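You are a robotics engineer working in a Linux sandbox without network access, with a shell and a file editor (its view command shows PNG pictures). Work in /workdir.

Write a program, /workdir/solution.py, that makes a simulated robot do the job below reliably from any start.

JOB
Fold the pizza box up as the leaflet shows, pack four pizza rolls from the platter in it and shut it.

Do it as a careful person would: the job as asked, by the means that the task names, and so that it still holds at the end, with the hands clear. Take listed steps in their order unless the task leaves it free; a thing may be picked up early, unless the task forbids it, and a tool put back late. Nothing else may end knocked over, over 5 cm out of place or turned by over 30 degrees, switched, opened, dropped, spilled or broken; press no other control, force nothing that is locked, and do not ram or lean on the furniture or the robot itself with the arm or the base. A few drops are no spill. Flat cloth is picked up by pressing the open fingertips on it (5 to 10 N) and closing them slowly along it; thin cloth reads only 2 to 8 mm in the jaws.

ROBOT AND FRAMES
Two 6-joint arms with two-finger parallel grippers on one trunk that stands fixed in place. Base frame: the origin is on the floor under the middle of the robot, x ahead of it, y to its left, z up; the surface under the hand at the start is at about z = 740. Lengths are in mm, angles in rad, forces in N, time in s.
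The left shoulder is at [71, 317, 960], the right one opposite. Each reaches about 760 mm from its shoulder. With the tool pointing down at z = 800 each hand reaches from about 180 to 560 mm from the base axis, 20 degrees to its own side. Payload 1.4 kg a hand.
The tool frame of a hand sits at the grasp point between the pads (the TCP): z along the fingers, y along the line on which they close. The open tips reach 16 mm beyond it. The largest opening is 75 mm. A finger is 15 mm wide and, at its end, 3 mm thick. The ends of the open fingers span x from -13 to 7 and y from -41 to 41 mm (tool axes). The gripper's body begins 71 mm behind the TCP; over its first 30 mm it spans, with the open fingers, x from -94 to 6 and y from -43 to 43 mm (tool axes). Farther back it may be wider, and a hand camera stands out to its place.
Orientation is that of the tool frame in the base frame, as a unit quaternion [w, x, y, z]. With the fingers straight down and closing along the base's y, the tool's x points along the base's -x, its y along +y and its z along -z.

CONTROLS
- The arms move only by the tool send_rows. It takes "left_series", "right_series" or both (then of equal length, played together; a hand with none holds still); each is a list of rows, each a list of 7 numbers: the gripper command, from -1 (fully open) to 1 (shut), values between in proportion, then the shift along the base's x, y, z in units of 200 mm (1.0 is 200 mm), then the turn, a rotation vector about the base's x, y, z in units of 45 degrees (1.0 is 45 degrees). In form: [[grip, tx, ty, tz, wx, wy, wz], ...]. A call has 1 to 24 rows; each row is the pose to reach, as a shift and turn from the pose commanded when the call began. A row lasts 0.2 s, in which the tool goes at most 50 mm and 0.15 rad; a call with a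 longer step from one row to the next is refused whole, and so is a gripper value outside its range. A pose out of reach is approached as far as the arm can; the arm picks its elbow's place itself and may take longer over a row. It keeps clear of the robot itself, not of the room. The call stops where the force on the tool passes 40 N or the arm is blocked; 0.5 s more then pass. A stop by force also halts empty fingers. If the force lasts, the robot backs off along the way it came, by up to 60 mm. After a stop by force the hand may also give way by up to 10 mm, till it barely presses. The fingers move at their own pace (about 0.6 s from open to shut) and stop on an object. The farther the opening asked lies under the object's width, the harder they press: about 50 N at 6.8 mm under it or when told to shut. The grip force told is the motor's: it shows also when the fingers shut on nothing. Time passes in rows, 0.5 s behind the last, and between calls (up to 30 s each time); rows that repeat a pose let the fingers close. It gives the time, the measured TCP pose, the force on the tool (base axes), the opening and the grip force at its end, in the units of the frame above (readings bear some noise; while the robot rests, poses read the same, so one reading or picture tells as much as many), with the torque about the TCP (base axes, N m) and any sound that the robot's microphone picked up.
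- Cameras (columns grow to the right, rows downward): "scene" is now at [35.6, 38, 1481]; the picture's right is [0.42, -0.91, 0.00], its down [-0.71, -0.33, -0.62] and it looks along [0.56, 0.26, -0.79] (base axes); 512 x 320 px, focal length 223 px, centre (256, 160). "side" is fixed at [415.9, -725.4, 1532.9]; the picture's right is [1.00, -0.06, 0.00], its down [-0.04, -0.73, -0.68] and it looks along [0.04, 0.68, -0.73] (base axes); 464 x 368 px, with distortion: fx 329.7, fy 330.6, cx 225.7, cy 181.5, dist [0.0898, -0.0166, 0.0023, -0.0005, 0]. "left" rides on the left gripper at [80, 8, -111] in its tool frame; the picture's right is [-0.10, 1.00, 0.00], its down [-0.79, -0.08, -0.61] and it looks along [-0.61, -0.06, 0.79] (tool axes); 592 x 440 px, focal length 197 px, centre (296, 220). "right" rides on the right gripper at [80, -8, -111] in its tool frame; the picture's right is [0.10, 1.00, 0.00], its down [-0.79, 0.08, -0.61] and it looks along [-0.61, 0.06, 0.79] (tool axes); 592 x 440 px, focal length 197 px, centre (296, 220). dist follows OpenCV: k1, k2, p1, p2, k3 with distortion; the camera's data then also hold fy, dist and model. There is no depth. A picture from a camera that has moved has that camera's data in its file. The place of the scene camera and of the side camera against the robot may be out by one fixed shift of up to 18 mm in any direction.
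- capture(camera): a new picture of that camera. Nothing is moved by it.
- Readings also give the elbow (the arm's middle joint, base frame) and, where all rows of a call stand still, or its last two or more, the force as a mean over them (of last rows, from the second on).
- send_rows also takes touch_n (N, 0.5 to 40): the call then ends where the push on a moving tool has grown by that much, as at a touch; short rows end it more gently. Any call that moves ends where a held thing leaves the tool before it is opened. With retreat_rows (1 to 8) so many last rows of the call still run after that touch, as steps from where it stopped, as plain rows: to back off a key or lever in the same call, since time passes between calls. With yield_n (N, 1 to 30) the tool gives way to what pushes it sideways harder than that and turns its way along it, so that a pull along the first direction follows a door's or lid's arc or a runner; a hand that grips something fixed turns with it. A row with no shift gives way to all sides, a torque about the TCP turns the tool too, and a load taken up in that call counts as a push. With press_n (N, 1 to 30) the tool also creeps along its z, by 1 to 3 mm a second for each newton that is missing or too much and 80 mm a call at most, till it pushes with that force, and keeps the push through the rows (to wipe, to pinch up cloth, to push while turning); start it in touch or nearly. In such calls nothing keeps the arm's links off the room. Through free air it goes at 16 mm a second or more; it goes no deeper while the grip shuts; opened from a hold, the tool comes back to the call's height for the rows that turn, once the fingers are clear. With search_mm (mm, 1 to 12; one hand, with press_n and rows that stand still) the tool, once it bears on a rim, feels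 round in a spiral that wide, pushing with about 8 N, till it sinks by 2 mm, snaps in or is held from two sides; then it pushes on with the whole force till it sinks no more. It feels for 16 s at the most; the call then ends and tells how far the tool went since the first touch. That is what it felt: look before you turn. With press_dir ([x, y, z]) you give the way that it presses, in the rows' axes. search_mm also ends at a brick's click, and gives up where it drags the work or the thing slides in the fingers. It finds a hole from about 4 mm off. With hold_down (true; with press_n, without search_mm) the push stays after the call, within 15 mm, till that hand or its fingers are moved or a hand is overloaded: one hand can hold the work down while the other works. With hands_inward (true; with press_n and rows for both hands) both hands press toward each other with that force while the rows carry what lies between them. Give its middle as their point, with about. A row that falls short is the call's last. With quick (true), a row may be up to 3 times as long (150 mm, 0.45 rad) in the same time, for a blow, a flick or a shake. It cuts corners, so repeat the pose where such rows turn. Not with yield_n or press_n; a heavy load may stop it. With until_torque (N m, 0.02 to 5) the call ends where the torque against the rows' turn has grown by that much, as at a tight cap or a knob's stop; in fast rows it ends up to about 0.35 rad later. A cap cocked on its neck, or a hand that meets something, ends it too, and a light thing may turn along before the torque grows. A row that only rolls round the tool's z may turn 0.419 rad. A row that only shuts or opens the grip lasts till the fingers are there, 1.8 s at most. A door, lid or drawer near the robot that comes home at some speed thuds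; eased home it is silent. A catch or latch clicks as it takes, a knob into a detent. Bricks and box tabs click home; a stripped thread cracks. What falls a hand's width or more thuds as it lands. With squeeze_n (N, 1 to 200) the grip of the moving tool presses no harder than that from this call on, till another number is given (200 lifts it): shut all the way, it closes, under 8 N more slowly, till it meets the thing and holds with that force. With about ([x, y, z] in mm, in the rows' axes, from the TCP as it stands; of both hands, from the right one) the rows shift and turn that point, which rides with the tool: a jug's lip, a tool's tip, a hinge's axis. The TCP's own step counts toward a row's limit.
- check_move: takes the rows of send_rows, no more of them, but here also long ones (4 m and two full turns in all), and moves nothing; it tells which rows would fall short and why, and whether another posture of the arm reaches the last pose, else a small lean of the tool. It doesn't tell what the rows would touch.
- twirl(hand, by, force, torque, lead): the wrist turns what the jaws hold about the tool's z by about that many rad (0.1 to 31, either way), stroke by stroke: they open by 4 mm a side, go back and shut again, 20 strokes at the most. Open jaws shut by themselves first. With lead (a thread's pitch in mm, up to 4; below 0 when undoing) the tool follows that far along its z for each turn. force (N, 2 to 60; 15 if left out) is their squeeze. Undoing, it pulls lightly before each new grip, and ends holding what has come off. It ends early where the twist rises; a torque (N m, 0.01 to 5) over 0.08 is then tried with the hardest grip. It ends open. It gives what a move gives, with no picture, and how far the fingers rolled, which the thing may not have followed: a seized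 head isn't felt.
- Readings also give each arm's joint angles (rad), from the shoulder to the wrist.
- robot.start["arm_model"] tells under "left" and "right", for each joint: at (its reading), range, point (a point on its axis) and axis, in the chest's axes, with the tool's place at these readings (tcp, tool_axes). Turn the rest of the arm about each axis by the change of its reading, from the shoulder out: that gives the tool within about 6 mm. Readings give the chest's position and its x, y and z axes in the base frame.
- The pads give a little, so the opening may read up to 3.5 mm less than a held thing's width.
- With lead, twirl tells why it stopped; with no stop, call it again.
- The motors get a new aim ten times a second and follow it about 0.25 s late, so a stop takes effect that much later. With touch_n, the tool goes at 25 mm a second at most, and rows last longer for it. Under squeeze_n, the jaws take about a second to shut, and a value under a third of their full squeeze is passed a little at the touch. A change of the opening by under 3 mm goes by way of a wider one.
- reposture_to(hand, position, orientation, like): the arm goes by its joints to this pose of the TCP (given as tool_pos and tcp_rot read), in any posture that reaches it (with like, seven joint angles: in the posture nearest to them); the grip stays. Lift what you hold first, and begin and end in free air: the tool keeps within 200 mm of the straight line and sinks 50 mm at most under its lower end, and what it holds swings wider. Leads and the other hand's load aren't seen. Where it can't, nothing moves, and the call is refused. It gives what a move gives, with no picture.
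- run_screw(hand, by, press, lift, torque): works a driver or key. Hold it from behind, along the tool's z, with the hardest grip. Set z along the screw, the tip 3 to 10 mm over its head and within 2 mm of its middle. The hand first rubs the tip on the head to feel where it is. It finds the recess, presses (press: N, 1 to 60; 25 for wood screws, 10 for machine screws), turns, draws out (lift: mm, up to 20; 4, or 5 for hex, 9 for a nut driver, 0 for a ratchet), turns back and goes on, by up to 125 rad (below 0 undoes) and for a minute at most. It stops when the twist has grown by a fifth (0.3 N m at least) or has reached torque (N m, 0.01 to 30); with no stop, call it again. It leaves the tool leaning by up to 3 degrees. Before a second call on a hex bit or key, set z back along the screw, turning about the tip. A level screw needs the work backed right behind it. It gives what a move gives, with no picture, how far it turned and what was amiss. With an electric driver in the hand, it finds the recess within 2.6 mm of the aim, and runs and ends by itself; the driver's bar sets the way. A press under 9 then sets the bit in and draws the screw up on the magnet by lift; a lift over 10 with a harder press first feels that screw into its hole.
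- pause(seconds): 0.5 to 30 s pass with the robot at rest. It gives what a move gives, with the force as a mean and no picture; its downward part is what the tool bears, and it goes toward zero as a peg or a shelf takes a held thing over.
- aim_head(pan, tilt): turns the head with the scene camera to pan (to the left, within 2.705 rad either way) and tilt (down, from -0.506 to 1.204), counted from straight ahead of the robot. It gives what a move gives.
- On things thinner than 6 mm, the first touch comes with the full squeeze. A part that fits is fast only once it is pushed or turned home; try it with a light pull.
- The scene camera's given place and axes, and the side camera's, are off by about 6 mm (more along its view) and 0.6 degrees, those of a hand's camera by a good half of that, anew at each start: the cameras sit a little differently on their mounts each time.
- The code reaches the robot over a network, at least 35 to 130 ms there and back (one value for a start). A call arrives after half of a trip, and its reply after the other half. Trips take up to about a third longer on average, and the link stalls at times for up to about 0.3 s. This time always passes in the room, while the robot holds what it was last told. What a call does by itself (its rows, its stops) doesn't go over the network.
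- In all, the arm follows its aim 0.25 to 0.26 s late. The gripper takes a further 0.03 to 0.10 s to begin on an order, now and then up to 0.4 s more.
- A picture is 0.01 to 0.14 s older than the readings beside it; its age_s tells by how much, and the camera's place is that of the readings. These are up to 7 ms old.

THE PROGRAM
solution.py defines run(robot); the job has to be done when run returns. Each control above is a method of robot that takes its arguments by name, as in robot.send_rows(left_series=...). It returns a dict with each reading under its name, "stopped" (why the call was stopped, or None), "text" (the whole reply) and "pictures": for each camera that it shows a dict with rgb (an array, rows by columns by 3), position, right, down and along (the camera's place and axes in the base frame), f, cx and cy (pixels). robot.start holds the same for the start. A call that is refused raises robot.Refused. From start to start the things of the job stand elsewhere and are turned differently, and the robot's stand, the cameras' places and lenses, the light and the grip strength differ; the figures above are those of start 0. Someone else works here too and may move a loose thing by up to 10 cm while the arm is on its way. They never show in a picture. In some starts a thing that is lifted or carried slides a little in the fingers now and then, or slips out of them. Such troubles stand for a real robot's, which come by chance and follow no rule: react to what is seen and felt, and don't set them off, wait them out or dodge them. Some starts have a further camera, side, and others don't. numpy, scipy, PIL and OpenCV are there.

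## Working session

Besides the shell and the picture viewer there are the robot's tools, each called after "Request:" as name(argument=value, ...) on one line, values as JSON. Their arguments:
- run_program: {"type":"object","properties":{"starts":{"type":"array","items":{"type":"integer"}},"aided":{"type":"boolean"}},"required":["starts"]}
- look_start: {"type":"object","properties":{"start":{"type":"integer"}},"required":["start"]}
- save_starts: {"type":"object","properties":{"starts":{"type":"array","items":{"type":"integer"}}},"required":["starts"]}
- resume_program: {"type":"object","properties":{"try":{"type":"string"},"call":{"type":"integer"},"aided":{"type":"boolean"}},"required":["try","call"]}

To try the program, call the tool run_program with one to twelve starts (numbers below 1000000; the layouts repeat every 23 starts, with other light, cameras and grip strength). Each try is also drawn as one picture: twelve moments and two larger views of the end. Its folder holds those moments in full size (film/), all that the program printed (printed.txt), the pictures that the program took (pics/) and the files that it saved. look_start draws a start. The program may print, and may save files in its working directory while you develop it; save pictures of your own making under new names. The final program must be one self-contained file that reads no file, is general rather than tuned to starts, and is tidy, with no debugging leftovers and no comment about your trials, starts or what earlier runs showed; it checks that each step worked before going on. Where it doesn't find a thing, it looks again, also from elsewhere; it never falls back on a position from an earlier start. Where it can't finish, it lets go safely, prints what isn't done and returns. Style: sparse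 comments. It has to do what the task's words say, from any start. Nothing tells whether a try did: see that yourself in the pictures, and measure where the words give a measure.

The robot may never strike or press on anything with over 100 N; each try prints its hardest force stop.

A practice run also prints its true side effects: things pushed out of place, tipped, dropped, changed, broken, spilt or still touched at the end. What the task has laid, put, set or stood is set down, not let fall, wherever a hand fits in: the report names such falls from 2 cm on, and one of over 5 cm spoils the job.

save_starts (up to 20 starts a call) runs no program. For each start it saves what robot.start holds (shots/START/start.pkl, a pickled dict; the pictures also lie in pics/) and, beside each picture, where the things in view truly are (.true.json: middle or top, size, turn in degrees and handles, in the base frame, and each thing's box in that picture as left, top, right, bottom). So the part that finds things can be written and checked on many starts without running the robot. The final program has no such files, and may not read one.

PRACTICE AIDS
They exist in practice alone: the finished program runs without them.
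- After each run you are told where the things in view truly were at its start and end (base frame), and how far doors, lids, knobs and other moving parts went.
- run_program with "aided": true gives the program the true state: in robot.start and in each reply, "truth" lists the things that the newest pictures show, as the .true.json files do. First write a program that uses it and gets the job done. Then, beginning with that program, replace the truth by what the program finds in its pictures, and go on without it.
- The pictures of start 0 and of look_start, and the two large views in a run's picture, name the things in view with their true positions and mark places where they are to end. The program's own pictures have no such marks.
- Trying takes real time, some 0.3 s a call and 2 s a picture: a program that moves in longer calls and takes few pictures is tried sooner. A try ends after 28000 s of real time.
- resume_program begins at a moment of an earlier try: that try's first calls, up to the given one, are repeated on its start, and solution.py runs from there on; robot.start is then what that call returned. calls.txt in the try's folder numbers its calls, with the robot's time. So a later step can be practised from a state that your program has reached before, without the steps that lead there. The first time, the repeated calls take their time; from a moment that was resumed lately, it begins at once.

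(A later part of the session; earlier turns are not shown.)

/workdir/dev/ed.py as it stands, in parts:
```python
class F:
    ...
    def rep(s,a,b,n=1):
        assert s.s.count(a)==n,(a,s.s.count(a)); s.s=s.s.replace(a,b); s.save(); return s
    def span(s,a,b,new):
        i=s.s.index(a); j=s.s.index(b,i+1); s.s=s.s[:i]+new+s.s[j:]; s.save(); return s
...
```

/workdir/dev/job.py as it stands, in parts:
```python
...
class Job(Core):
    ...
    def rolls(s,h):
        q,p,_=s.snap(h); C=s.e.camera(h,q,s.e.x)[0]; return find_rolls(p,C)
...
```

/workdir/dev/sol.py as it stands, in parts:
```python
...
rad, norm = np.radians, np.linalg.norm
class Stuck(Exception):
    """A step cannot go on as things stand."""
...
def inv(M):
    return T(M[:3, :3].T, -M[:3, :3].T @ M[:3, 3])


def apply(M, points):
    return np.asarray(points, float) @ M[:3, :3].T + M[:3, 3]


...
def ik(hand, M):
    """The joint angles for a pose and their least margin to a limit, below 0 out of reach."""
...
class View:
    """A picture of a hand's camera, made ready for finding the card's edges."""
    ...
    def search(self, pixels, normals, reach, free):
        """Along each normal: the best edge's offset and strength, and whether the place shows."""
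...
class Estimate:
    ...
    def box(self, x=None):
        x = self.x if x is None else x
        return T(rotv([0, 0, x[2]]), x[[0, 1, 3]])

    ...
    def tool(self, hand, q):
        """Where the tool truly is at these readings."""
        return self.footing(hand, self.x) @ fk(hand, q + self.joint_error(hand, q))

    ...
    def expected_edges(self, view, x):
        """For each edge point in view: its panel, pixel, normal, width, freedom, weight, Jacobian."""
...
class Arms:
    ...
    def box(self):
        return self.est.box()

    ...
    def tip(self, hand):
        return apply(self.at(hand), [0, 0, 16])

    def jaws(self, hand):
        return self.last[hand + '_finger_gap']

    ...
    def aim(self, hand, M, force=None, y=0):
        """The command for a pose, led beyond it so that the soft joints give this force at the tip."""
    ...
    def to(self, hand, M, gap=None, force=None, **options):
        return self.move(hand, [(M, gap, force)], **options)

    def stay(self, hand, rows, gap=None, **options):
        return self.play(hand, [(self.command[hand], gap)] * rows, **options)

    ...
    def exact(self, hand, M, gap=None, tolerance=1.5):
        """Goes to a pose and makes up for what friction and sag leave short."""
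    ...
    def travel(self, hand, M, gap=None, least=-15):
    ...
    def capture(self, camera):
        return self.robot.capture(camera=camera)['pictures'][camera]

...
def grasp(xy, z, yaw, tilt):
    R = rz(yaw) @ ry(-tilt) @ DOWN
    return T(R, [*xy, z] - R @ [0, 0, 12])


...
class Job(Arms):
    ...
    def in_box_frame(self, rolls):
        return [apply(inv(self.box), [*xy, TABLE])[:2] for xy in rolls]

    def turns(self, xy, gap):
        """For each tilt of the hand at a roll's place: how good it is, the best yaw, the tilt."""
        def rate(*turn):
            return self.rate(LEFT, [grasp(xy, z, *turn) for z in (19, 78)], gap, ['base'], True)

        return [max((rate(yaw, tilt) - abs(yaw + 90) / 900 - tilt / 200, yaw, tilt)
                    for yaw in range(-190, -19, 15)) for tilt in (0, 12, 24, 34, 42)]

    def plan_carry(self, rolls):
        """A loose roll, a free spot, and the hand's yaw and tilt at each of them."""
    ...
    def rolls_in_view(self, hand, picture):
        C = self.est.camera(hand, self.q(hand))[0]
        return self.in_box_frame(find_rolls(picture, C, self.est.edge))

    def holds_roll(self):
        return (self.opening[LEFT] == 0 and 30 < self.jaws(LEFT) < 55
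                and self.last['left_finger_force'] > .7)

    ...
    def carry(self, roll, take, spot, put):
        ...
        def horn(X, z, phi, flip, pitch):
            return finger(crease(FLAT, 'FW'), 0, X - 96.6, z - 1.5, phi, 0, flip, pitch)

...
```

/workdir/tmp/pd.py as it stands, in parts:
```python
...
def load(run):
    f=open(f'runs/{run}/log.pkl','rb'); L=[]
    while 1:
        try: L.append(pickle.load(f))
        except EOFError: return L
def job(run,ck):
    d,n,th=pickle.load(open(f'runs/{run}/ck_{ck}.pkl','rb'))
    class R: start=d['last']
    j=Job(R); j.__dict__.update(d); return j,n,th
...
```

```bash
cd /workdir && for V in A B C E; do for r in runs/078*; do grep "^   $V " $r/out.txt | sed "s/^   /${r:14} /; s/(\(0.[5-9]\|1.[0-3]\))//g" | awk '{$NF=gensub(/\(.*/,"",1,$NF); $3=""; print}'; done; done
```

```text
46 A  47.3/6(2.1) P43.4/4(2.0) |43.4/4 43.4/4 43.4/5
46 A  47.8/6(2.1) P43.2/2(2.5) |43.2/1 43.2/1 43.2/1
46 A  42.4/10(2.6) P43.1/2 |43.0/1 43.0/1 43.1/1
46 A  42.4/9(2.6) P43.0/1 |43.0/1 43.0/1 43.0/2
47 A  47.1/4(2.3) P43.3/7(2.9) |43.3/4(1.4) 43.3/4 43.3/4
47 A  46.7/6(2.3) P42.9/4(2.3) |42.9/4 43.3/6 43.3/5
47 A  47.5/6(2.2) P43.7/4(2.2) |43.7/4 43.7/4(1.4) 43.7/4
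47 A  46.7/5(2.3) P42.9/4 |42.9/4(1.7) 42.9/5 42.9/4
52 A  46.8/3(2.2) P45.1/12(4.4) |43.6/4 43.6/4 43.6/4
52 A  44.9/5(2.7) P43.7/4(2.0) |43.7/4 43.7/4 43.7/4
52 A  45.9/9(2.4) P43.0/4(4.0) |43.0/4 43.0/4 43.0/4
52 A  47.6/1(2.3) P42.8/4(2.0) |42.8/4 42.8/3 42.8/4
54 A  47.1/2(2.4) P43.7/4(2.3) |43.7/4 43.7/4 43.7/4
54 A  46.9/5(2.1) P43.2/2(2.0) |43.2/1 43.2/1 43.2/1
54 A  42.1/3(2.7) P43.0/1 |43.0/2 43.0/1 43.0/0
54 A  43.0/9(2.4) P41.6/3 |41.4/2 43.5/0(1.9) 43.5/0
59 A  46.9/4(2.2) P43.3/2(3.0) |43.3/2 43.3/1 43.3/2
59 A  42.7/13(2.6) P42.9/2(2.2) |42.9/2 42.9/1 42.9/2
59 A  41.6/8(2.6) P45.3/21 |42.9/1(1.9) 42.9/2 42.9/2
59 A  41.6/9(2.6) P41.4/4 |44.0/4(1.7) 42.7/0(2.6) 42.7/0
62 A  46.8/3(2.2) P43.1/4 |43.4/5 43.4/5 43.4/4
62 A  46.8/3(2.2) P43.4/4(1.9) |43.4/4 43.4/4 43.4/4
62 A  47.1/3(2.2) P43.4/4(1.8) |43.4/4 43.4/5 43.4/4
62 A  48.0/1(2.1) P43.4/4(1.8) |43.4/4 43.4/4 43.4/4
65 A  47.0/4(2.3) P43.2/1(2.9) |43.2/1 43.2/1 43.2/1
65 A  41.2/4(2.6) P43.0/1 |43.0/1 43.0/1 43.0/1
65 A  41.0/6(2.7) P42.5/1 |42.8/1 42.8/0 42.8/1
65 A  42.2/2(2.7) P41.0/2(1.4) |43.0/1 43.0/1 43.0/1
91 A  47.6/1(2.2) P43.1/1(1.8) |42.8/1 42.8/1 42.8/0
91 A  41.2/11(2.8) P43.1/1(1.4) |43.1/1 43.1/1 43.1/1
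91 A  41.2/5(2.6) P43.1/1(1.4) |43.1/2 43.1/2 43.1/2
91 A  44.5/2(2.6) P45.9/1(1.9) |43.4/2 43.4/2 43.1/1
46 B  47.0/5(2.2) P46.6/2 |46.6/2 46.6/2 46.6/2
46 B  47.8/10(2.2) P46.1/2 |46.2/2 46.2/2 46.1/2
46 B  47.5/6(2.1) P43.4/2(2.5) |43.4/1 43.4/2 43.4/1
46 B  43.4/12(2.6) |41.5/3 41.5/3 41.5/3
47 B  44.5/4(2.6) |44.1/3 44.1/3 44.1/3
47 B  45.2/6(2.3) |44.8/2 44.8/2 44.8/3
47 B  43.3/3(3.3) |43.3/3 45.2/11 43.3/3
47 B  46.0/7(2.3) |44.8/3 44.8/2 44.8/3
52 B  46.9/4(2.3) P43.9/3(2.5) |43.9/3 43.9/4 43.9/4
52 B  46.9/4(2.2) P43.3/4(2.5) |43.3/4 43.3/4 43.3/4
52 B  47.3/4(2.2) P43.2/1(3.9) |43.2/1 43.2/1 43.2/0
52 B  41.0/7(3.0) |40.2/3 40.2/3 40.2/3
54 B  47.8/6(2.2) P43.7/4 |43.9/4(2.5) 43.9/4 43.9/3
54 B  47.4/6(2.2) P43.7/0(3.1) |43.7/1 43.7/1 43.7/1
54 B  41.2/6(2.6) |40.2/2 40.2/3 40.2/3
54 B  41.4/13(2.8) |39.1/3 39.1/3 39.1/3
59 B  46.9/5(2.2) P46.2/2 |46.2/2 46.2/2 46.2/2
59 B  47.3/5(2.2) P39.2/33(1.4) |43.1/2(1.6) 43.1/1 43.1/1
59 B  42.5/12(2.6) |40.7/3 40.7/3(1.4) 40.7/3
59 B  43.6/3(2.8) |39.8/3 39.8/3 39.8/4
62 B  47.1/4(2.2) P45.6/2(2.8) |45.6/2 45.6/2 45.6/2
62 B  46.5/4(2.1) P46.2/2 |46.2/2 46.2/2 46.2/2
62 B  46.8/10(2.3) P44.3/3 |44.3/3 44.3/4 44.3/3
62 B  47.1/4(2.1) P43.4/4 |43.4/4 43.4/5 43.4/4
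65 B  45.5/5(2.3) |45.0/2 45.0/2 45.0/2
65 B  45.5/1(2.4) |45.5/2 45.5/2 45.5/2
65 B  44.2/7(2.4) |43.5/3 43.5/3 43.5/4
65 B  46.5/2(2.4) P46.5/2 |46.5/3 46.5/2 45.8/1
91 B  47.0/3(2.2) P45.1/2(1.7) |45.1/2 45.1/3 45.1/2
91 B  47.6/5(2.2) P43.4/1(3.0) |43.4/1 43.4/2 43.4/1
91 B  41.4/6(2.7) |40.6/3 40.6/3 40.6/3
91 B  42.3/11(2.6) |40.6/3 40.6/3 40.6/2
46 C  54.5/0 50.6/1 47.3/1(1.9) 43.2/1(2.4) |43.2/1 43.2/0 43.2/1
46 C  55.2/0 51.2/0 47.2/0 43.0/1(2.0) |43.0/1 43.0/1 43.0/0
46 C  55.0/0 51.0/0 47.0/0 43.1/1 |43.1/1 43.1/1 43.1/1
46 C  55.1/0 51.1/0 47.0/0 38.2/22 |43.2/1(1.5) 43.2/0 43.2/0
47 C  55.1/0 50.9/1 46.4/2(2.2) 42.9/4(4.6) |42.9/4 42.9/4 42.9/4
47 C  55.1/0 51.3/1 47.1/2(3.1) 42.9/4(3.2) |42.9/4 42.9/4 42.9/4
47 C  55.1/0 50.9/0(1.4) 47.1/1(3.0) 42.9/4(2.2) |42.9/4 42.9/4 42.9/4
47 C  54.7/0(1.5) 50.9/0(1.4) 46.7/2(3.6) 42.9/4(3.6) |42.9/4 42.9/4 42.9/5
52 C  55.2/0 51.4/0 47.1/2(2.1) 43.4/4(2.1) |43.4/5 43.4/4 43.4/4
52 C  55.4/0 50.7/0(1.7) 46.1/2(3.5) 42.9/1(2.5) |42.9/1 42.9/0 42.9/0
52 C  54.9/0 51.0/0 46.9/0 43.0/0 |43.0/1 43.0/1 43.0/0
52 C  55.0/0 51.0/0 47.1/0(1.4) 43.2/1 |43.2/1 43.2/1 43.2/1
54 C  55.0/0 51.1/0 46.7/5(1.6) 43.7/4(2.0) |43.7/4 43.7/4 43.7/4
54 C  54.7/0 50.6/1 47.4/1(1.9) 39.3/5(2.8) |43.0/2 43.0/0 43.0/1
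54 C  55.2/0 51.1/0 47.1/0 42.8/1(2.7) |42.8/1 42.8/1 42.8/1
54 C  54.7/0 50.8/0 46.7/0 43.0/0(2.2) |43.0/1 43.0/1 43.0/1
59 C  54.8/0 50.8/1 45.1/3 45.8/0(2.7) |42.7/3 42.7/4(1.4) 42.7/4
59 C  54.8/0 50.6/0(1.4) 47.1/1(2.1) 41.1/6 |44.0/10(1.5) 42.9/4(2.1) 42.9/3
59 C  54.8/0 50.8/0 47.1/2(2.3) 42.7/0(2.4) |42.7/1 42.7/1 42.7/1
59 C  54.8/0(1.4) 50.6/0 46.6/0 42.9/1(2.2) |42.9/2 42.9/1 42.9/1
62 C  55.5/0 50.8/0(2.0) 45.6/2(1.9) 43.4/5 |43.4/5 43.4/4 43.4/5
62 C  55.2/0 51.1/0(1.7) 44.3/4(1.8) 43.4/2(1.9) |43.4/2 43.4/3 43.4/3
62 C  55.2/0 51.1/0 46.8/1(2.0) 43.4/3(1.9) |43.4/3 43.4/3 43.4/2
62 C  55.2/0(1.4) 51.1/0 45.0/2(2.0) 43.1/3(1.9) |43.1/3 43.1/3 43.1/2
65 C  54.8/0 50.8/0(1.4) 47.5/11(1.6) 42.5/5(1.9) |46.0/16(1.5) 43.0/4(2.2) 43.0/5
65 C  55.0/0 51.0/0 46.0/2(2.0) 42.8/0(2.7) |42.8/1 42.8/1 42.8/1
65 C  54.8/0 50.8/0 46.8/0 43.0/1(2.2) |43.0/2 43.0/0 43.0/1
65 C  55.0/0 51.0/0 47.0/0 38.5/28 |42.8/1(2.6) 42.8/1 42.8/1
91 C  54.9/0 51.0/0 50.4/0 42.0/5(2.1) |46.5/0 43.4/0(2.7) 43.4/0
91 C  55.4/0 51.5/0 45.4/2(2.0) 43.4/4(3.4) |43.4/4 43.4/4 43.4/3
91 C  55.4/0 51.5/0 47.3/1(2.0) 43.1/1(2.5) |43.1/2 43.1/1 43.1/1
91 C  54.9/0 51.0/0 47.0/0 43.4/2 |43.4/2 43.4/2 43.4/2
46 E  52.0/0 43.7/4 |43.8/4 43.8/3 43.8/4
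46 E  51.8/1 43.6/4 |43.6/3 43.6/4 43.6/4
46 E  51.6/0 43.3/4 |43.4/4 43.4/4 43.4/4
46 E  52.4/0 43.1/4 |43.0/4(1.6) 43.0/5 43.0/5
47 E  52.1/0 43.3/1(2.6) |43.3/1 43.3/0 43.3/1
47 E  52.4/0 42.9/1(3.4) |42.9/1 42.9/1 42.9/1
47 E  51.7/0 42.9/1(2.3) |42.9/1 42.9/2 42.9/1
47 E  52.1/0 43.3/1 |43.3/1 43.3/1 43.3/1
52 E  52.1/0 43.6/4(1.6) |43.6/4 43.6/4 43.6/4
52 E  51.6/1 43.3/4(4.3) |43.3/4 43.3/4(1.4) 43.3/5
52 E  52.3/0 43.6/4(2.4) |43.6/4 43.6/4 43.6/4
52 E  51.6/0 43.2/5(3.2) |43.2/5 43.2/4 43.2/4
54 E  52.0/0 43.7/3 |43.7/4 43.7/4 43.7/4
54 E  52.0/1 43.0/4(2.1) |43.0/5 43.0/5 43.0/4
54 E  52.0/0 43.7/3 |43.7/4 43.7/4 43.7/4
54 E  52.0/0 43.7/4(2.2) |43.5/4 43.5/4 43.5/4
59 E  51.9/0 43.6/4 |43.6/4 43.6/4 43.6/4
59 E  51.5/0 43.1/4 |43.1/4 43.1/4 43.1/4
59 E  52.1/0 42.5/4(2.1) |42.7/0 42.9/1 42.9/1
59 E  51.9/0 43.1/1(2.3) |43.1/1 43.1/1 43.1/0
62 E  52.1/0 43.1/1(2.4) |43.1/0 43.1/1 43.1/1
62 E  52.1/0 43.4/1(2.1) |43.1/1 43.1/0 42.8/1
62 E  51.8/0 42.8/1(2.0) |42.8/1 42.8/0 42.8/1
62 E  51.8/0 43.1/1(2.0) |43.1/0 43.1/1 43.1/1
65 E  51.8/0 43.2/3 |43.2/4 43.2/4 43.2/4
65 E  52.2/0 46.5/0(2.2) |43.0/1 43.0/0 43.0/1
65 E  52.0/0 43.0/1(2.4) |43.0/1 43.0/1 43.0/1
65 E  52.0/0 43.0/1(2.4) |43.0/1 43.0/1 43.0/1
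91 E  52.4/0 43.4/0(3.6) |41.7/5 43.1/1(1.8) 43.1/0
91 E  52.1/0 46.2/0(2.3) |41.2/2 43.1/0(1.6) 43.1/0
91 E  52.1/0 43.1/2(2.1) |43.1/1 43.1/2 43.1/1
91 E  52.1/0 43.1/2(1.8) |42.8/1 43.1/2 43.1/2
```

```bash
cd /workdir && grep -h "look.*carry" runs/077*/trace.txt | cut -c1-150 | sed 's/carry:1816<pack//' | awk '{printf "%s | ", $0; if (NR%2==0) print ""}' | cut -c1-260; python3 - <<'E'
import cv2,numpy as np
ims=[cv2.imread(f'runs/077_start{a}/o{b}.png') for a,b in ((87,67),(81,72),(89,62),(89,61))]
ims=[cv2.resize(i,None,fx=.62,fy=.62,interpolation=cv2.INTER_AREA) for i in ims]
cv2.imwrite('tmp/m.png',np.vstack([np.hstack(ims[:2]),np.hstack(ims[2:])]))
E
```

```text
  look 68 l  [161] n169 s0.93 hand[ 0.1 -0.6  0.7] box[ 0.4 -1.4  0.1]   |   look 69 l  [151] n162 s0.89 hand[-0.8  1.5  0.4] box[ 0.2 -0.8  0.1]   | 
  look 70 l  [28, 47, 51] n64 s0.72 hand[-0.  -2.1 -1.9] box[ 0.4 -9.8  1.7]   |   look 71 l  [80, 80, 81] n93 s0.79 hand[1.  0.1 1.2] box[ 3.1  1.6 -1.6]   | 
  look 57 l  [147, 99, 111] n168 s0.80 hand[-0.5  1.5 -0.1] box[ 0.6 -1.2 -0.2]   |   look 58 l  [224] n237 s0.90 hand[-0.5 -1.1 -0.1] box[-0.  0.  0.]   | 
  look 59 l  [33, 47, 50] n62 s0.69 hand[ 0.7  0.5 -0.2] box[ 1.4 -8.2  0.1]   |   look 60 l  [61, 63, 77] n94 s0.74 hand[-1.4  0.2  0.8] box[-1.9  6.5  0.2]   | 
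  look 60 l  [171, 172, 175] n190 s0.84 hand[-0.8  1.2 -0.2] box[ 0.2 -1.1 -0.3]   |   look 61 l  [172] n187 s0.87 hand[-0.  -0.3 -0. ] box[-0.1  0.   0. ]   | 
  look 62 l  [190] n199 s0.91 hand[ 0.6 -0.4  0.4] box[-0.  -0.1 -0. ]   |   look 63 l  [172] n185 s0.89 hand[-3.9  0.  -1.5] box[ 0.1 -0.1 -0.1]   | 
  look 61 l  [153, 143, 151] n180 s0.78 hand[1.2 0.6 0.1] box[-0.1 -0.2 -0.2]   |   look 62 l  [144] n160 s0.86 hand[-1.4  0.  -0.1] box[-0.1 -0.3  0. ]   | 
  look 63 l  [64, 86, 86] n97 s0.83 hand[-0.  -0.7 -0.2] box[ 2.6 -9.8  0.5]   |   look 64 l  [69] n73 s0.95 hand[ 0.4 -3.9  0.5] box[ 3.8  3.  -0.5]   | 
  look 69 l  [189, 181, 82] n218 s0.79 hand[ 0.4  1.5 -0.1] box[ 0.1 -1.4 -0.3]   |   look 70 l  [188] n200 s0.90 hand[ 0.7 -0.1  0.4] box[-0.3  0.1  0.1]   | 
  look 71 l  [141, 133, 135] n163 s0.79 hand[-2.1 -0.1  0.1] box[-0. -0. -0.]   |   look 72 l  [23, 22, 22, -7, 23, 8, 23, 0, 23, 23, 23] n34 s0.62 hand[-0.   0.2 -0.2] box[-1.2 -1.5 -0.3]  LOST | 
  look 74 l  [33, 31, 30] n44 s0.67 hand[-0.9  2.3  0. ] box[0.2 0.2 0.1]   |   look 69 l  [235] n248 s0.91 hand[-1.6  0.1 -0.5] box[ 0.7 -1.8 -0.3]   | 
  look 70 l  [73, 79, 80] n92 s0.78 hand[0.6 0.4 0.3] box[-0.   0.3  0. ]   |   look 71 l  [172] n181 s0.93 hand[ 0.9 -1.   0.6] box[-1.2  1.7  0.3]   | 
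  look 72 l  [53, 63] n69 s0.85 hand[0.  0.5 0.9] box[ 1.7 -3.2 -0.6]   |   look 65 l  [179] n193 s0.88 hand[ 0.1 -0.1 -0. ] box[ 0.5 -0.1 -0.3]   | 
  look 66 l  [61] n65 s0.89 hand[ 1.1  1.7 -0.6] box[-0.3  0.2  0.1]   |   look 67 l  [107, 100, 105] n128 s0.76 hand[-2.  -0.9  0.5] box[ 0.2 -0.1 -0. ]   | 
  look 68 l  [97, 90, 85] n114 s0.77 hand[-0.2  0.  -0.1] box[ 0.2 -0.1 -0. ]   |   look 65 l  [169, 190, 197] n217 s0.81 hand[-0.5  0.   0.6] box[ 1.6 -1.3 -2.4]   | 
  look 66 l  [129, 130, 186, 102, 162] n211 s0.82 hand[-0.   1.   0.1] box[-0.2  3.7  0.8]   |   look 67 l  [30, 49, 51] n63 s0.71 hand[ 0.4 -0.2 -0.7] box[ 0.6 -9.1  0.4]   | 
  look 68 l  [63, 76, 89] n103 s0.79 hand[-0.6 -0.7  1.5] box[1.2 5.2 0.1]   |   look 63 l  [109] n117 s0.88 hand[-1.  -0.4 -0.5] box[ 0.1  0.3 -0.1]   | 
  look 64 l  [89, 89, 88] n102 s0.80 hand[-0.5  1.  -0.2] box[ 0.4 -0.4 -0.1] FL:61/54  |   look 65 l  [95, 97, 112] n121 s0.88 hand[ 2.6 -0.4  1.6] box[  8.  -10.3  -0.2]   | 
  look 67 l  [4, 17, 20, 20, -3, 14, -2, 7, -4, 21, 0] n54 s0.46 hand[-3.9 -3.2 -0.9] box[ 18.3 -94.7  24.1] FL:61/54 LOST |   look 69 l  [110] n121 s0.85 hand[-10.1  11.    0.7] box[ 0.  -0.6 -0.2] FL:61/54  | 
  look 70 l  [80, 86] n92 s0.91 hand[1.2 0.3 0.4] box[-1.6  6.4 -0.2]   |   look 59 l  [118, 111, 112] n147 s0.73 hand[ 1.3 -0.9  2. ] box[ 0.3 -0.9  0. ]   | 
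  look 60 l  [84, 114] n120 s0.91 hand[-1.6 -1.2 -0.3] box[ 3.2  2.  -0.1]   |   look 61 l  [52, 59, 62] n75 s0.71 hand[ 0.6  1.6 -1.5] box[ 0.2 -8.   0.5]   | 
  look 62 l  [2, 6, 12, -2, 5, 0, 5, 3, 5, 19, 5] n51 s0.48 hand[-0.1  5.2 -0.8] box[-146.9   24.2  -21.8]  LOST |   look 64 l  [105, 107, 107] n125 s0.77 hand[-5.2 12.9  0.1] box[0.7 0.3 0.3]   | 
  look 69 l  [236] n250 s0.90 hand[1.  0.1 0.8] box[-0.3 -0.1  0.2]   |   look 70 l  [156] n171 s0.86 hand[-0.5  1.   0.3] box[-0.2 -0.2  0.1]   | 
  look 71 l  [50, 46, 51] n59 s0.77 hand[-0.4 -0.9 -0.4] box[-0.1  0.2 -0. ]   |   look 72 l  [83] n91 s0.86 hand[-0.2  0.6 -0.3] box[-0.   0.1 -0. ]   | 
  look 63 l  [107, 121, 124] n149 s0.74 hand[ 1.  -1.4 -0.1] box[ 1.9 -4.8  0.3]   |   look 64 l  [149, 162] n176 s0.87 hand[-1.8  0.5 -0.5] box[-1.5  4.6 -0.6]   | 
  look 65 l  [98, 108, 95] n137 s0.71 hand[-0.2  0.9 -0.2] box[ 0.3 -3.5  0.7]   |   look 66 l  [58, 81, 78] n99 s0.74 hand[ 0.3 -2.3  0.7] box[ 2.2 -5.7 -0.5]   | 
```

View /workdir/tmp/m.png

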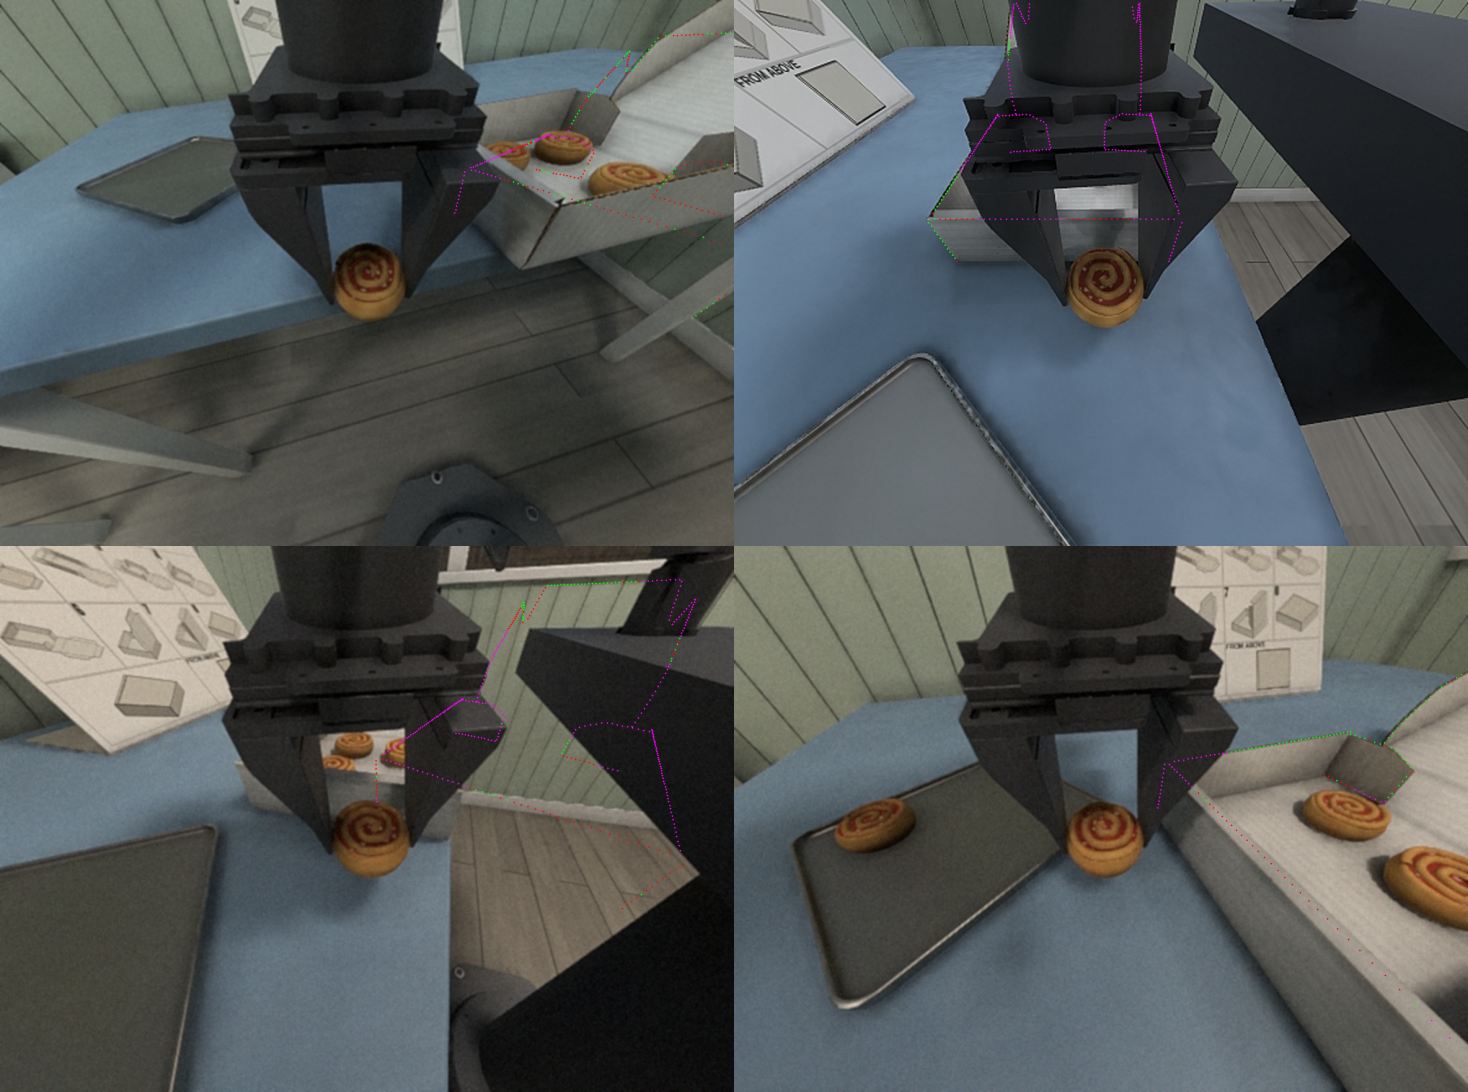

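```bash
cd /workdir && cat > tmp/pg.py <<'E'
import sys,re; sys.path.insert(0,'tmp')
from pd import *
rows=[]
for run in sorted(glob.glob('runs/077*')):
    for l in open(run+'/trace.txt'):
        m=re.search(r'look (\d+) l carry.* n(\d+) s([\d.]+) hand.*box(\[.*\])',l)
        if m:
            est,un,hand,q,pic,hid,fr=pickle.load(open(f'{run}/v{int(m[1]):02d}.pkl','rb'))
            M=inv(est.box())@est.tool(hand,q); R=M[:3,:3]
            yaw=np.degrees(np.arctan2(R[1,1],R[0,1]))-90; yaw=(yaw+200)%360-200
            rows.append((round(yaw/5)*5,round(np.degrees(np.arccos(-R[2,2]))),round(M[1,3]),int(m[2]),m[3],m[4]))
for r in sorted(rows): print(*r,end=' | ')
print()
run='077_start89'; j,n,th=job(run,'pack'); est,un,hand,q,pic,hid,fr=pickle.load(open(f'runs/{run}/v61.pkl','rb')); j.est=est
for X,Y in ((155,-37),(165,-20),(165,0),(175,-20),(175,-50)):
  out=[]
  for yaw in (-165,-150,-135,-120,-105,-90):
    o=[]
    for tilt in (0,24):
        M=grasp((X,Y),45,yaw,tilt); q,mg=ik(LEFT,j.aim(LEFT,M))
        v=View(LEFT,q,pic,hid); _,u,nn,width,free,w,J=est.expected_edges(v,est.x)
        ui=np.int_(u); ok=(ui[:,0]>0)&(ui[:,0]<592)&(ui[:,1]>0)&(ui[:,1]<440); ui=ui[ok]
        o.append(f'{(hid[ui[:,1],ui[:,0]]==0).sum()}({mg:.1f})')
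    out.append(f'{yaw}:'+'/'.join(o))
  print(X,Y,*out)
E
python3 tmp/pg.py
```

```text
-190 24 36 120 0.91 [ 3.2  2.  -0.1] | -175 1 37 34 0.62 [-1.2 -1.5 -0.3] | -175 1 38 44 0.67 [0.2 0.2 0.1] | -160 11 40 51 0.48 [-146.9   24.2  -21.8] | -160 34 39 69 0.85 [ 1.7 -3.2 -0.6] | -160 42 -34 181 0.93 [-1.2  1.7  0.3] | -145 11 -34 163 0.79 [-0. -0. -0.] | -145 23 -33 147 0.73 [ 0.3 -0.9  0. ] | -145 23 -33 190 0.84 [ 0.2 -1.1 -0.3] | -145 24 -34 168 0.80 [ 0.6 -1.2 -0.2] | -145 24 -30 193 0.88 [ 0.5 -0.1 -0.3] | -145 33 -30 199 0.91 [-0.  -0.1 -0. ] | -130 11 -31 137 0.71 [ 0.3 -3.5  0.7] | -130 23 -33 218 0.79 [ 0.1 -1.4 -0.3] | -130 23 -30 149 0.74 [ 1.9 -4.8  0.3] | -130 23 41 185 0.89 [ 0.1 -0.1 -0.1] | -130 23 42 187 0.87 [-0.1  0.   0. ] | -130 23 43 200 0.90 [-0.3  0.1  0.1] | -130 23 44 176 0.87 [-1.5  4.6 -0.6] | -130 32 -26 180 0.78 [-0.1 -0.2 -0.2] | -130 33 -34 250 0.90 [-0.3 -0.1  0.2] | -130 33 -30 217 0.81 [ 1.6 -1.3 -2.4] | -130 33 -30 248 0.91 [ 0.7 -1.8 -0.3] | -115 11 -31 128 0.76 [ 0.2 -0.1 -0. ] | -115 23 42 237 0.90 [-0.  0.  0.] | -115 24 43 211 0.82 [-0.2  3.7  0.8] | -115 34 -28 169 0.93 [ 0.4 -1.4  0.1] | -100 0 37 125 0.77 [0.7 0.3 0.3] | -100 1 38 114 0.77 [ 0.2 -0.1 -0. ] | -100 2 40 99 0.74 [ 2.2 -5.7 -0.5] | -100 11 -34 75 0.71 [ 0.2 -8.   0.5] | -100 11 48 54 0.46 [ 18.3 -94.7  24.1] | -100 23 -31 97 0.83 [ 2.6 -9.8  0.5] | -100 23 43 171 0.86 [-0.2 -0.2  0.1] | -100 23 45 162 0.89 [ 0.2 -0.8  0.1] | -100 24 42 160 0.86 [-0.1 -0.3  0. ] | -100 33 -28 117 0.88 [ 0.1  0.3 -0.1] | -100 34 -29 121 0.88 [  8.  -10.3  -0.2] | -85 1 38 94 0.74 [-1.9  6.5  0.2] | -85 11 42 93 0.79 [ 3.1  1.6 -1.6] | -85 12 39 103 0.79 [1.2 5.2 0.1] | -85 13 32 121 0.85 [ 0.  -0.6 -0.2] | -85 23 -31 62 0.69 [ 1.4 -8.2  0.1] | -85 23 -31 63 0.71 [ 0.6 -9.1  0.4] | -85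 23 -31 64 0.72 [ 0.4 -9.8  1.7] | -85 24 43 92 0.78 [-0.   0.3  0. ] | -85 24 44 102 0.80 [ 0.4 -0.4 -0.1] | -70 24 -34 59 0.77 [-0.1  0.2 -0. ] | -70 25 35 92 0.91 [-1.6  6.4 -0.2] | -70 34 44 91 0.86 [-0.   0.1 -0. ] | -40 2 41 65 0.89 [-0.3  0.2  0.1] | -40 12 37 73 0.95 [ 3.8  3.  -0.5] | 
155 -37 -165:124(0.5)/133(1.1) -150:193(0.5)/240(1.2) -135:212(0.5)/264(1.2) -120:205(0.5)/213(1.2) -105:145(0.5)/147(1.2) -90:109(0.5)/114(1.1)
165 -20 -165:91(0.6)/102(1.1) -150:158(0.6)/221(1.1) -135:212(0.6)/252(1.1) -120:216(0.6)/269(1.1) -105:155(0.6)/170(1.1) -90:125(0.6)/119(1.1)
165 0 -165:69(0.6)/75(1.1) -150:143(0.6)/182(1.0) -135:206(0.6)/248(1.0) -120:208(0.6)/296(1.0) -105:168(0.6)/189(1.1) -90:134(0.6)/135(1.1)
175 -20 -165:81(0.6)/99(1.1) -150:156(0.6)/225(1.1) -135:207(0.6)/248(1.1) -120:211(0.6)/267(1.1) -105:153(0.6)/170(1.1) -90:130(0.6)/127(1.1)
175 -50 -165:136(0.5)/148(1.1) -150:193(0.5)/228(1.2) -135:213(0.5)/270(1.2) -120:183(0.5)/195(1.2) -105:132(0.5)/144(1.2) -90:111(0.5)/109(1.1)
```

```bash
cd /workdir && cp -r src tmp/src_before_ctx3 && cat > tmp/e1.py <<'E'
import sys; sys.path.insert(0,'dev')
from ed import F
d=F('d')
d.rep("SPOTS = np.array([(-37, -37), (-37, 37), (37, -37), (37, 37)])\n","QUARTERS = np.array([(-1, -1), (-1, 1), (1, -1), (1, 1)])\n")
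d.rep('''def rocked(deg):''','''def packed(xy):
    return abs(xy).max() < 80


def free_spots(rolls):
    """The roomiest place in each quarter of the box that can take another roll."""
    def room(spot):
        return min([72] + [norm(spot - xy) for xy in rolls])

    best = [max((quarter * xy for xy in product((37, 43, 49), repeat=2)),
                key=lambda spot: room(spot) - norm(spot) / 2) for quarter in QUARTERS]
    return [spot for spot in best if room(spot) > 60]


def rocked(deg):''')
d.span('''    def plan_carry(self, rolls):''','''    def rolls_in_view''','''    def plan_carry(self, rolls):
        """A roll, a free spot, and the hand's yaw and tilt at each; makes room if need be."""
        places = self.in_box_frame(rolls)
        crowded = not free_spots(places)
        loose = [k for k, xy in enumerate(places) if packed(xy) == crowded]
        for k in sorted(loose, key=lambda k: norm(places[k])):
            roll, self.rolls = places[k], rolls[:k] + rolls[k + 1:]
            takes, free = self.turns(roll, 72), free_spots(places[:k] + places[k + 1:])
            for spot in sorted(free, key=lambda spot: crowded * norm(spot - roll)):
                score, take, put = max((min(a[0], b[0]) - abs(a[2] - b[2]) / 12, a[1:], b[1:])
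                                       for a, b in product(takes, self.turns(spot, 48))
                                       if abs(a[2] - b[2]) <= 12)
                if score > -np.inf:
                    return roll, take, spot, put
        raise Stuck('no more rolls are to be had')

''')
d.span('''    def pick(self, roll, turn):''','''    def set_down''','''    def grip_gently(self):
        """Rolls are crushed by about 8 N; the jaws open again if they go on shutting into one."""
        self.stay(LEFT, 1, 0, squeeze_n=3)
        least = min(41.5, self.jaws(LEFT) - 2)
        for _ in range(3):
            self.stay(LEFT, 1)
            if self.jaws(LEFT) < least:
                self.stay(LEFT, 2, 72, squeeze_n=200)
                return

    def pick(self, roll, turn):
        """Takes a roll, unless it or a neighbour has been moved; gives the place where it lay."""
        self.travel(LEFT, grasp(roll, 85, *turn), 72)
        seen = self.rolls_in_view(LEFT, self.capture(LEFT))
        roll = next((xy for xy in seen if norm(xy - roll) < 30), None)
        if roll is None:
            return None
        self.exact(LEFT, grasp(roll, 42, *turn), 72, 2)
        M, seen = grasp(roll, 13, *turn), self.rolls_in_view(LEFT, self.capture(LEFT))
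        others = [xy for xy in seen if norm(xy - roll) > 18]
        tips = apply(M, [[0, -37, 16], [0, 37, 16]])[:, :2]
        there = packed(roll) or len(others) < len(seen)
        if there and all(norm(tips - xy, axis=1).min() > 22 for xy in others):
            self.to(LEFT, M, step=15)
            if self.tip(LEFT)[2] < 19:
                self.grip_gently()
            self.to(LEFT, grasp(roll, 45, *turn), step=15)
        self.bias[LEFT] = np.zeros(3)
        return roll

''')
d.rep('''            self.to(LEFT, grasp((155, spot[1]), 45, *put), step=30)
            if not''','''            self.to(LEFT, grasp((162, -15), 45, -130, put[1]), step=30)
            if not''')
d.rep('''                raise Stuck('the box is no longer where it was')
        if self.holds_roll():''','''                raise Stuck('the box is no longer where it was')
            self.to(LEFT, grasp((150, spot[1] / 2), 45, *put), step=30)
        if self.holds_roll():''')
d.rep("if sum(abs(xy).max() < 80 for xy in self.in_box_frame(rolls)) >= 4:","if sum(map(packed, self.in_box_frame(rolls))) >= 4:")
d.rep("gap=0, others=Q)\n        self.exact(LEFT, horn(101","gap=0, others=Q[:-1])\n        self.exact(LEFT, horn(101")
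E
python3 tmp/e1.py && cat dev/ed.py && dev/mk && grep -n "SPOTS" dev/*.py src/*.py | grep -v sol.py; awk 'length>100 {print FILENAME":"FNR": "$0}' src/*.py
```

```text
class F:
    def __init__(s,p): s.p='/workdir/src/'+{'a':'a_geometry','b':'b_vision','c':'c_arms','d':'d_job'}[p]+'.py'; s.s=open(s.p).read()
    def rep(s,a,b,n=1):
        assert s.s.count(a)==n,(a,s.s.count(a)); s.s=s.s.replace(a,b); s.save(); return s
    def span(s,a,b,new):
        i=s.s.index(a); j=s.s.index(b,i+1); s.s=s.s[:i]+new+s.s[j:]; s.save(); return s
    def save(s): open(s.p,'w').write(s.s)
src/a_geometry.py:252:     """For each panel: its parent, a point on its crease, the way from there into it, its outline."""
src/a_geometry.py:296:     """For each panel, the map from the flat blank, whose middle plane is z = 0, to the box frame."""
src/b_vision.py:194:     """The edges' near and far rims, tangents and outward ways; which show, which against the table."""
src/b_vision.py:338:         """For each edge point in view: its panel, pixel, normal, width, freedom, weight, Jacobian."""
src/b_vision.py:376:         x, P, information = (self.x if start is None else start).copy(), self.P, np.linalg.inv(self.P)
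src/c_arms.py:46:         """The command for a pose, led beyond it so that the soft joints give this force at the tip."""
src/c_arms.py:69:             series = [[float(v) for v in (np.clip(1 - gap / 37.5, -1, 1), *shift / 200, *w / rad(45))]
src/c_arms.py:88:         return self.play(hand, [(self.aim(hand, M, *push), gap) for M, gap, *push in way], **options)
src/c_arms.py:135:         """Postures that lead to a command through free air, and the clearance they have to spare."""
src/c_arms.py:188:         """Up to 1 for poses that are well within reach and clear; minus infinity if they won't do."""
src/c_arms.py:265:             if new.loose(name) and (name in self.unsure or showing >= 12 and fitting < .3 * showing):
src/d_job.py:250:         """Grips a lifted panel, bends it far over and holds it there; False if the fingers missed."""
src/d_job.py:253:         *place, phi, turn = self.approach(RIGHT, 30, *self.crimp_plan(name, turns), skip=branch(name))
src/d_job.py:283:         """How far a standing panel's edge lies outside its crease, and the pinning finger inside."""
src/d_job.py:482:         """The right hand holds the box; the left lifts the front wall and rolls it over the ears."""
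src/d_job.py:486:             return finger(self.crease('FW'), 0, *inner, phi, norm(span), flip, pitch, -1), norm(span)
src/d_job.py:509:         options = [(X, *o) for X, flip in ((-66, 0), (-50, 1)) for o in product([flip], (0, -15, 15, -30))]
src/d_job.py:511:         hold = holds(*self.approach(RIGHT, wide, options, holds, lambda X, flip, pitch: abs(pitch) / 200,
src/d_job.py:569:         flip, = self.approach(RIGHT, 34, product(FLIPS), lambda flip: [pose(flip, 90), pose(flip, 30)])
src/d_job.py:738:         """The pose with the shut fingers on the lid's outside, at these angles of back wall and lid."""
```

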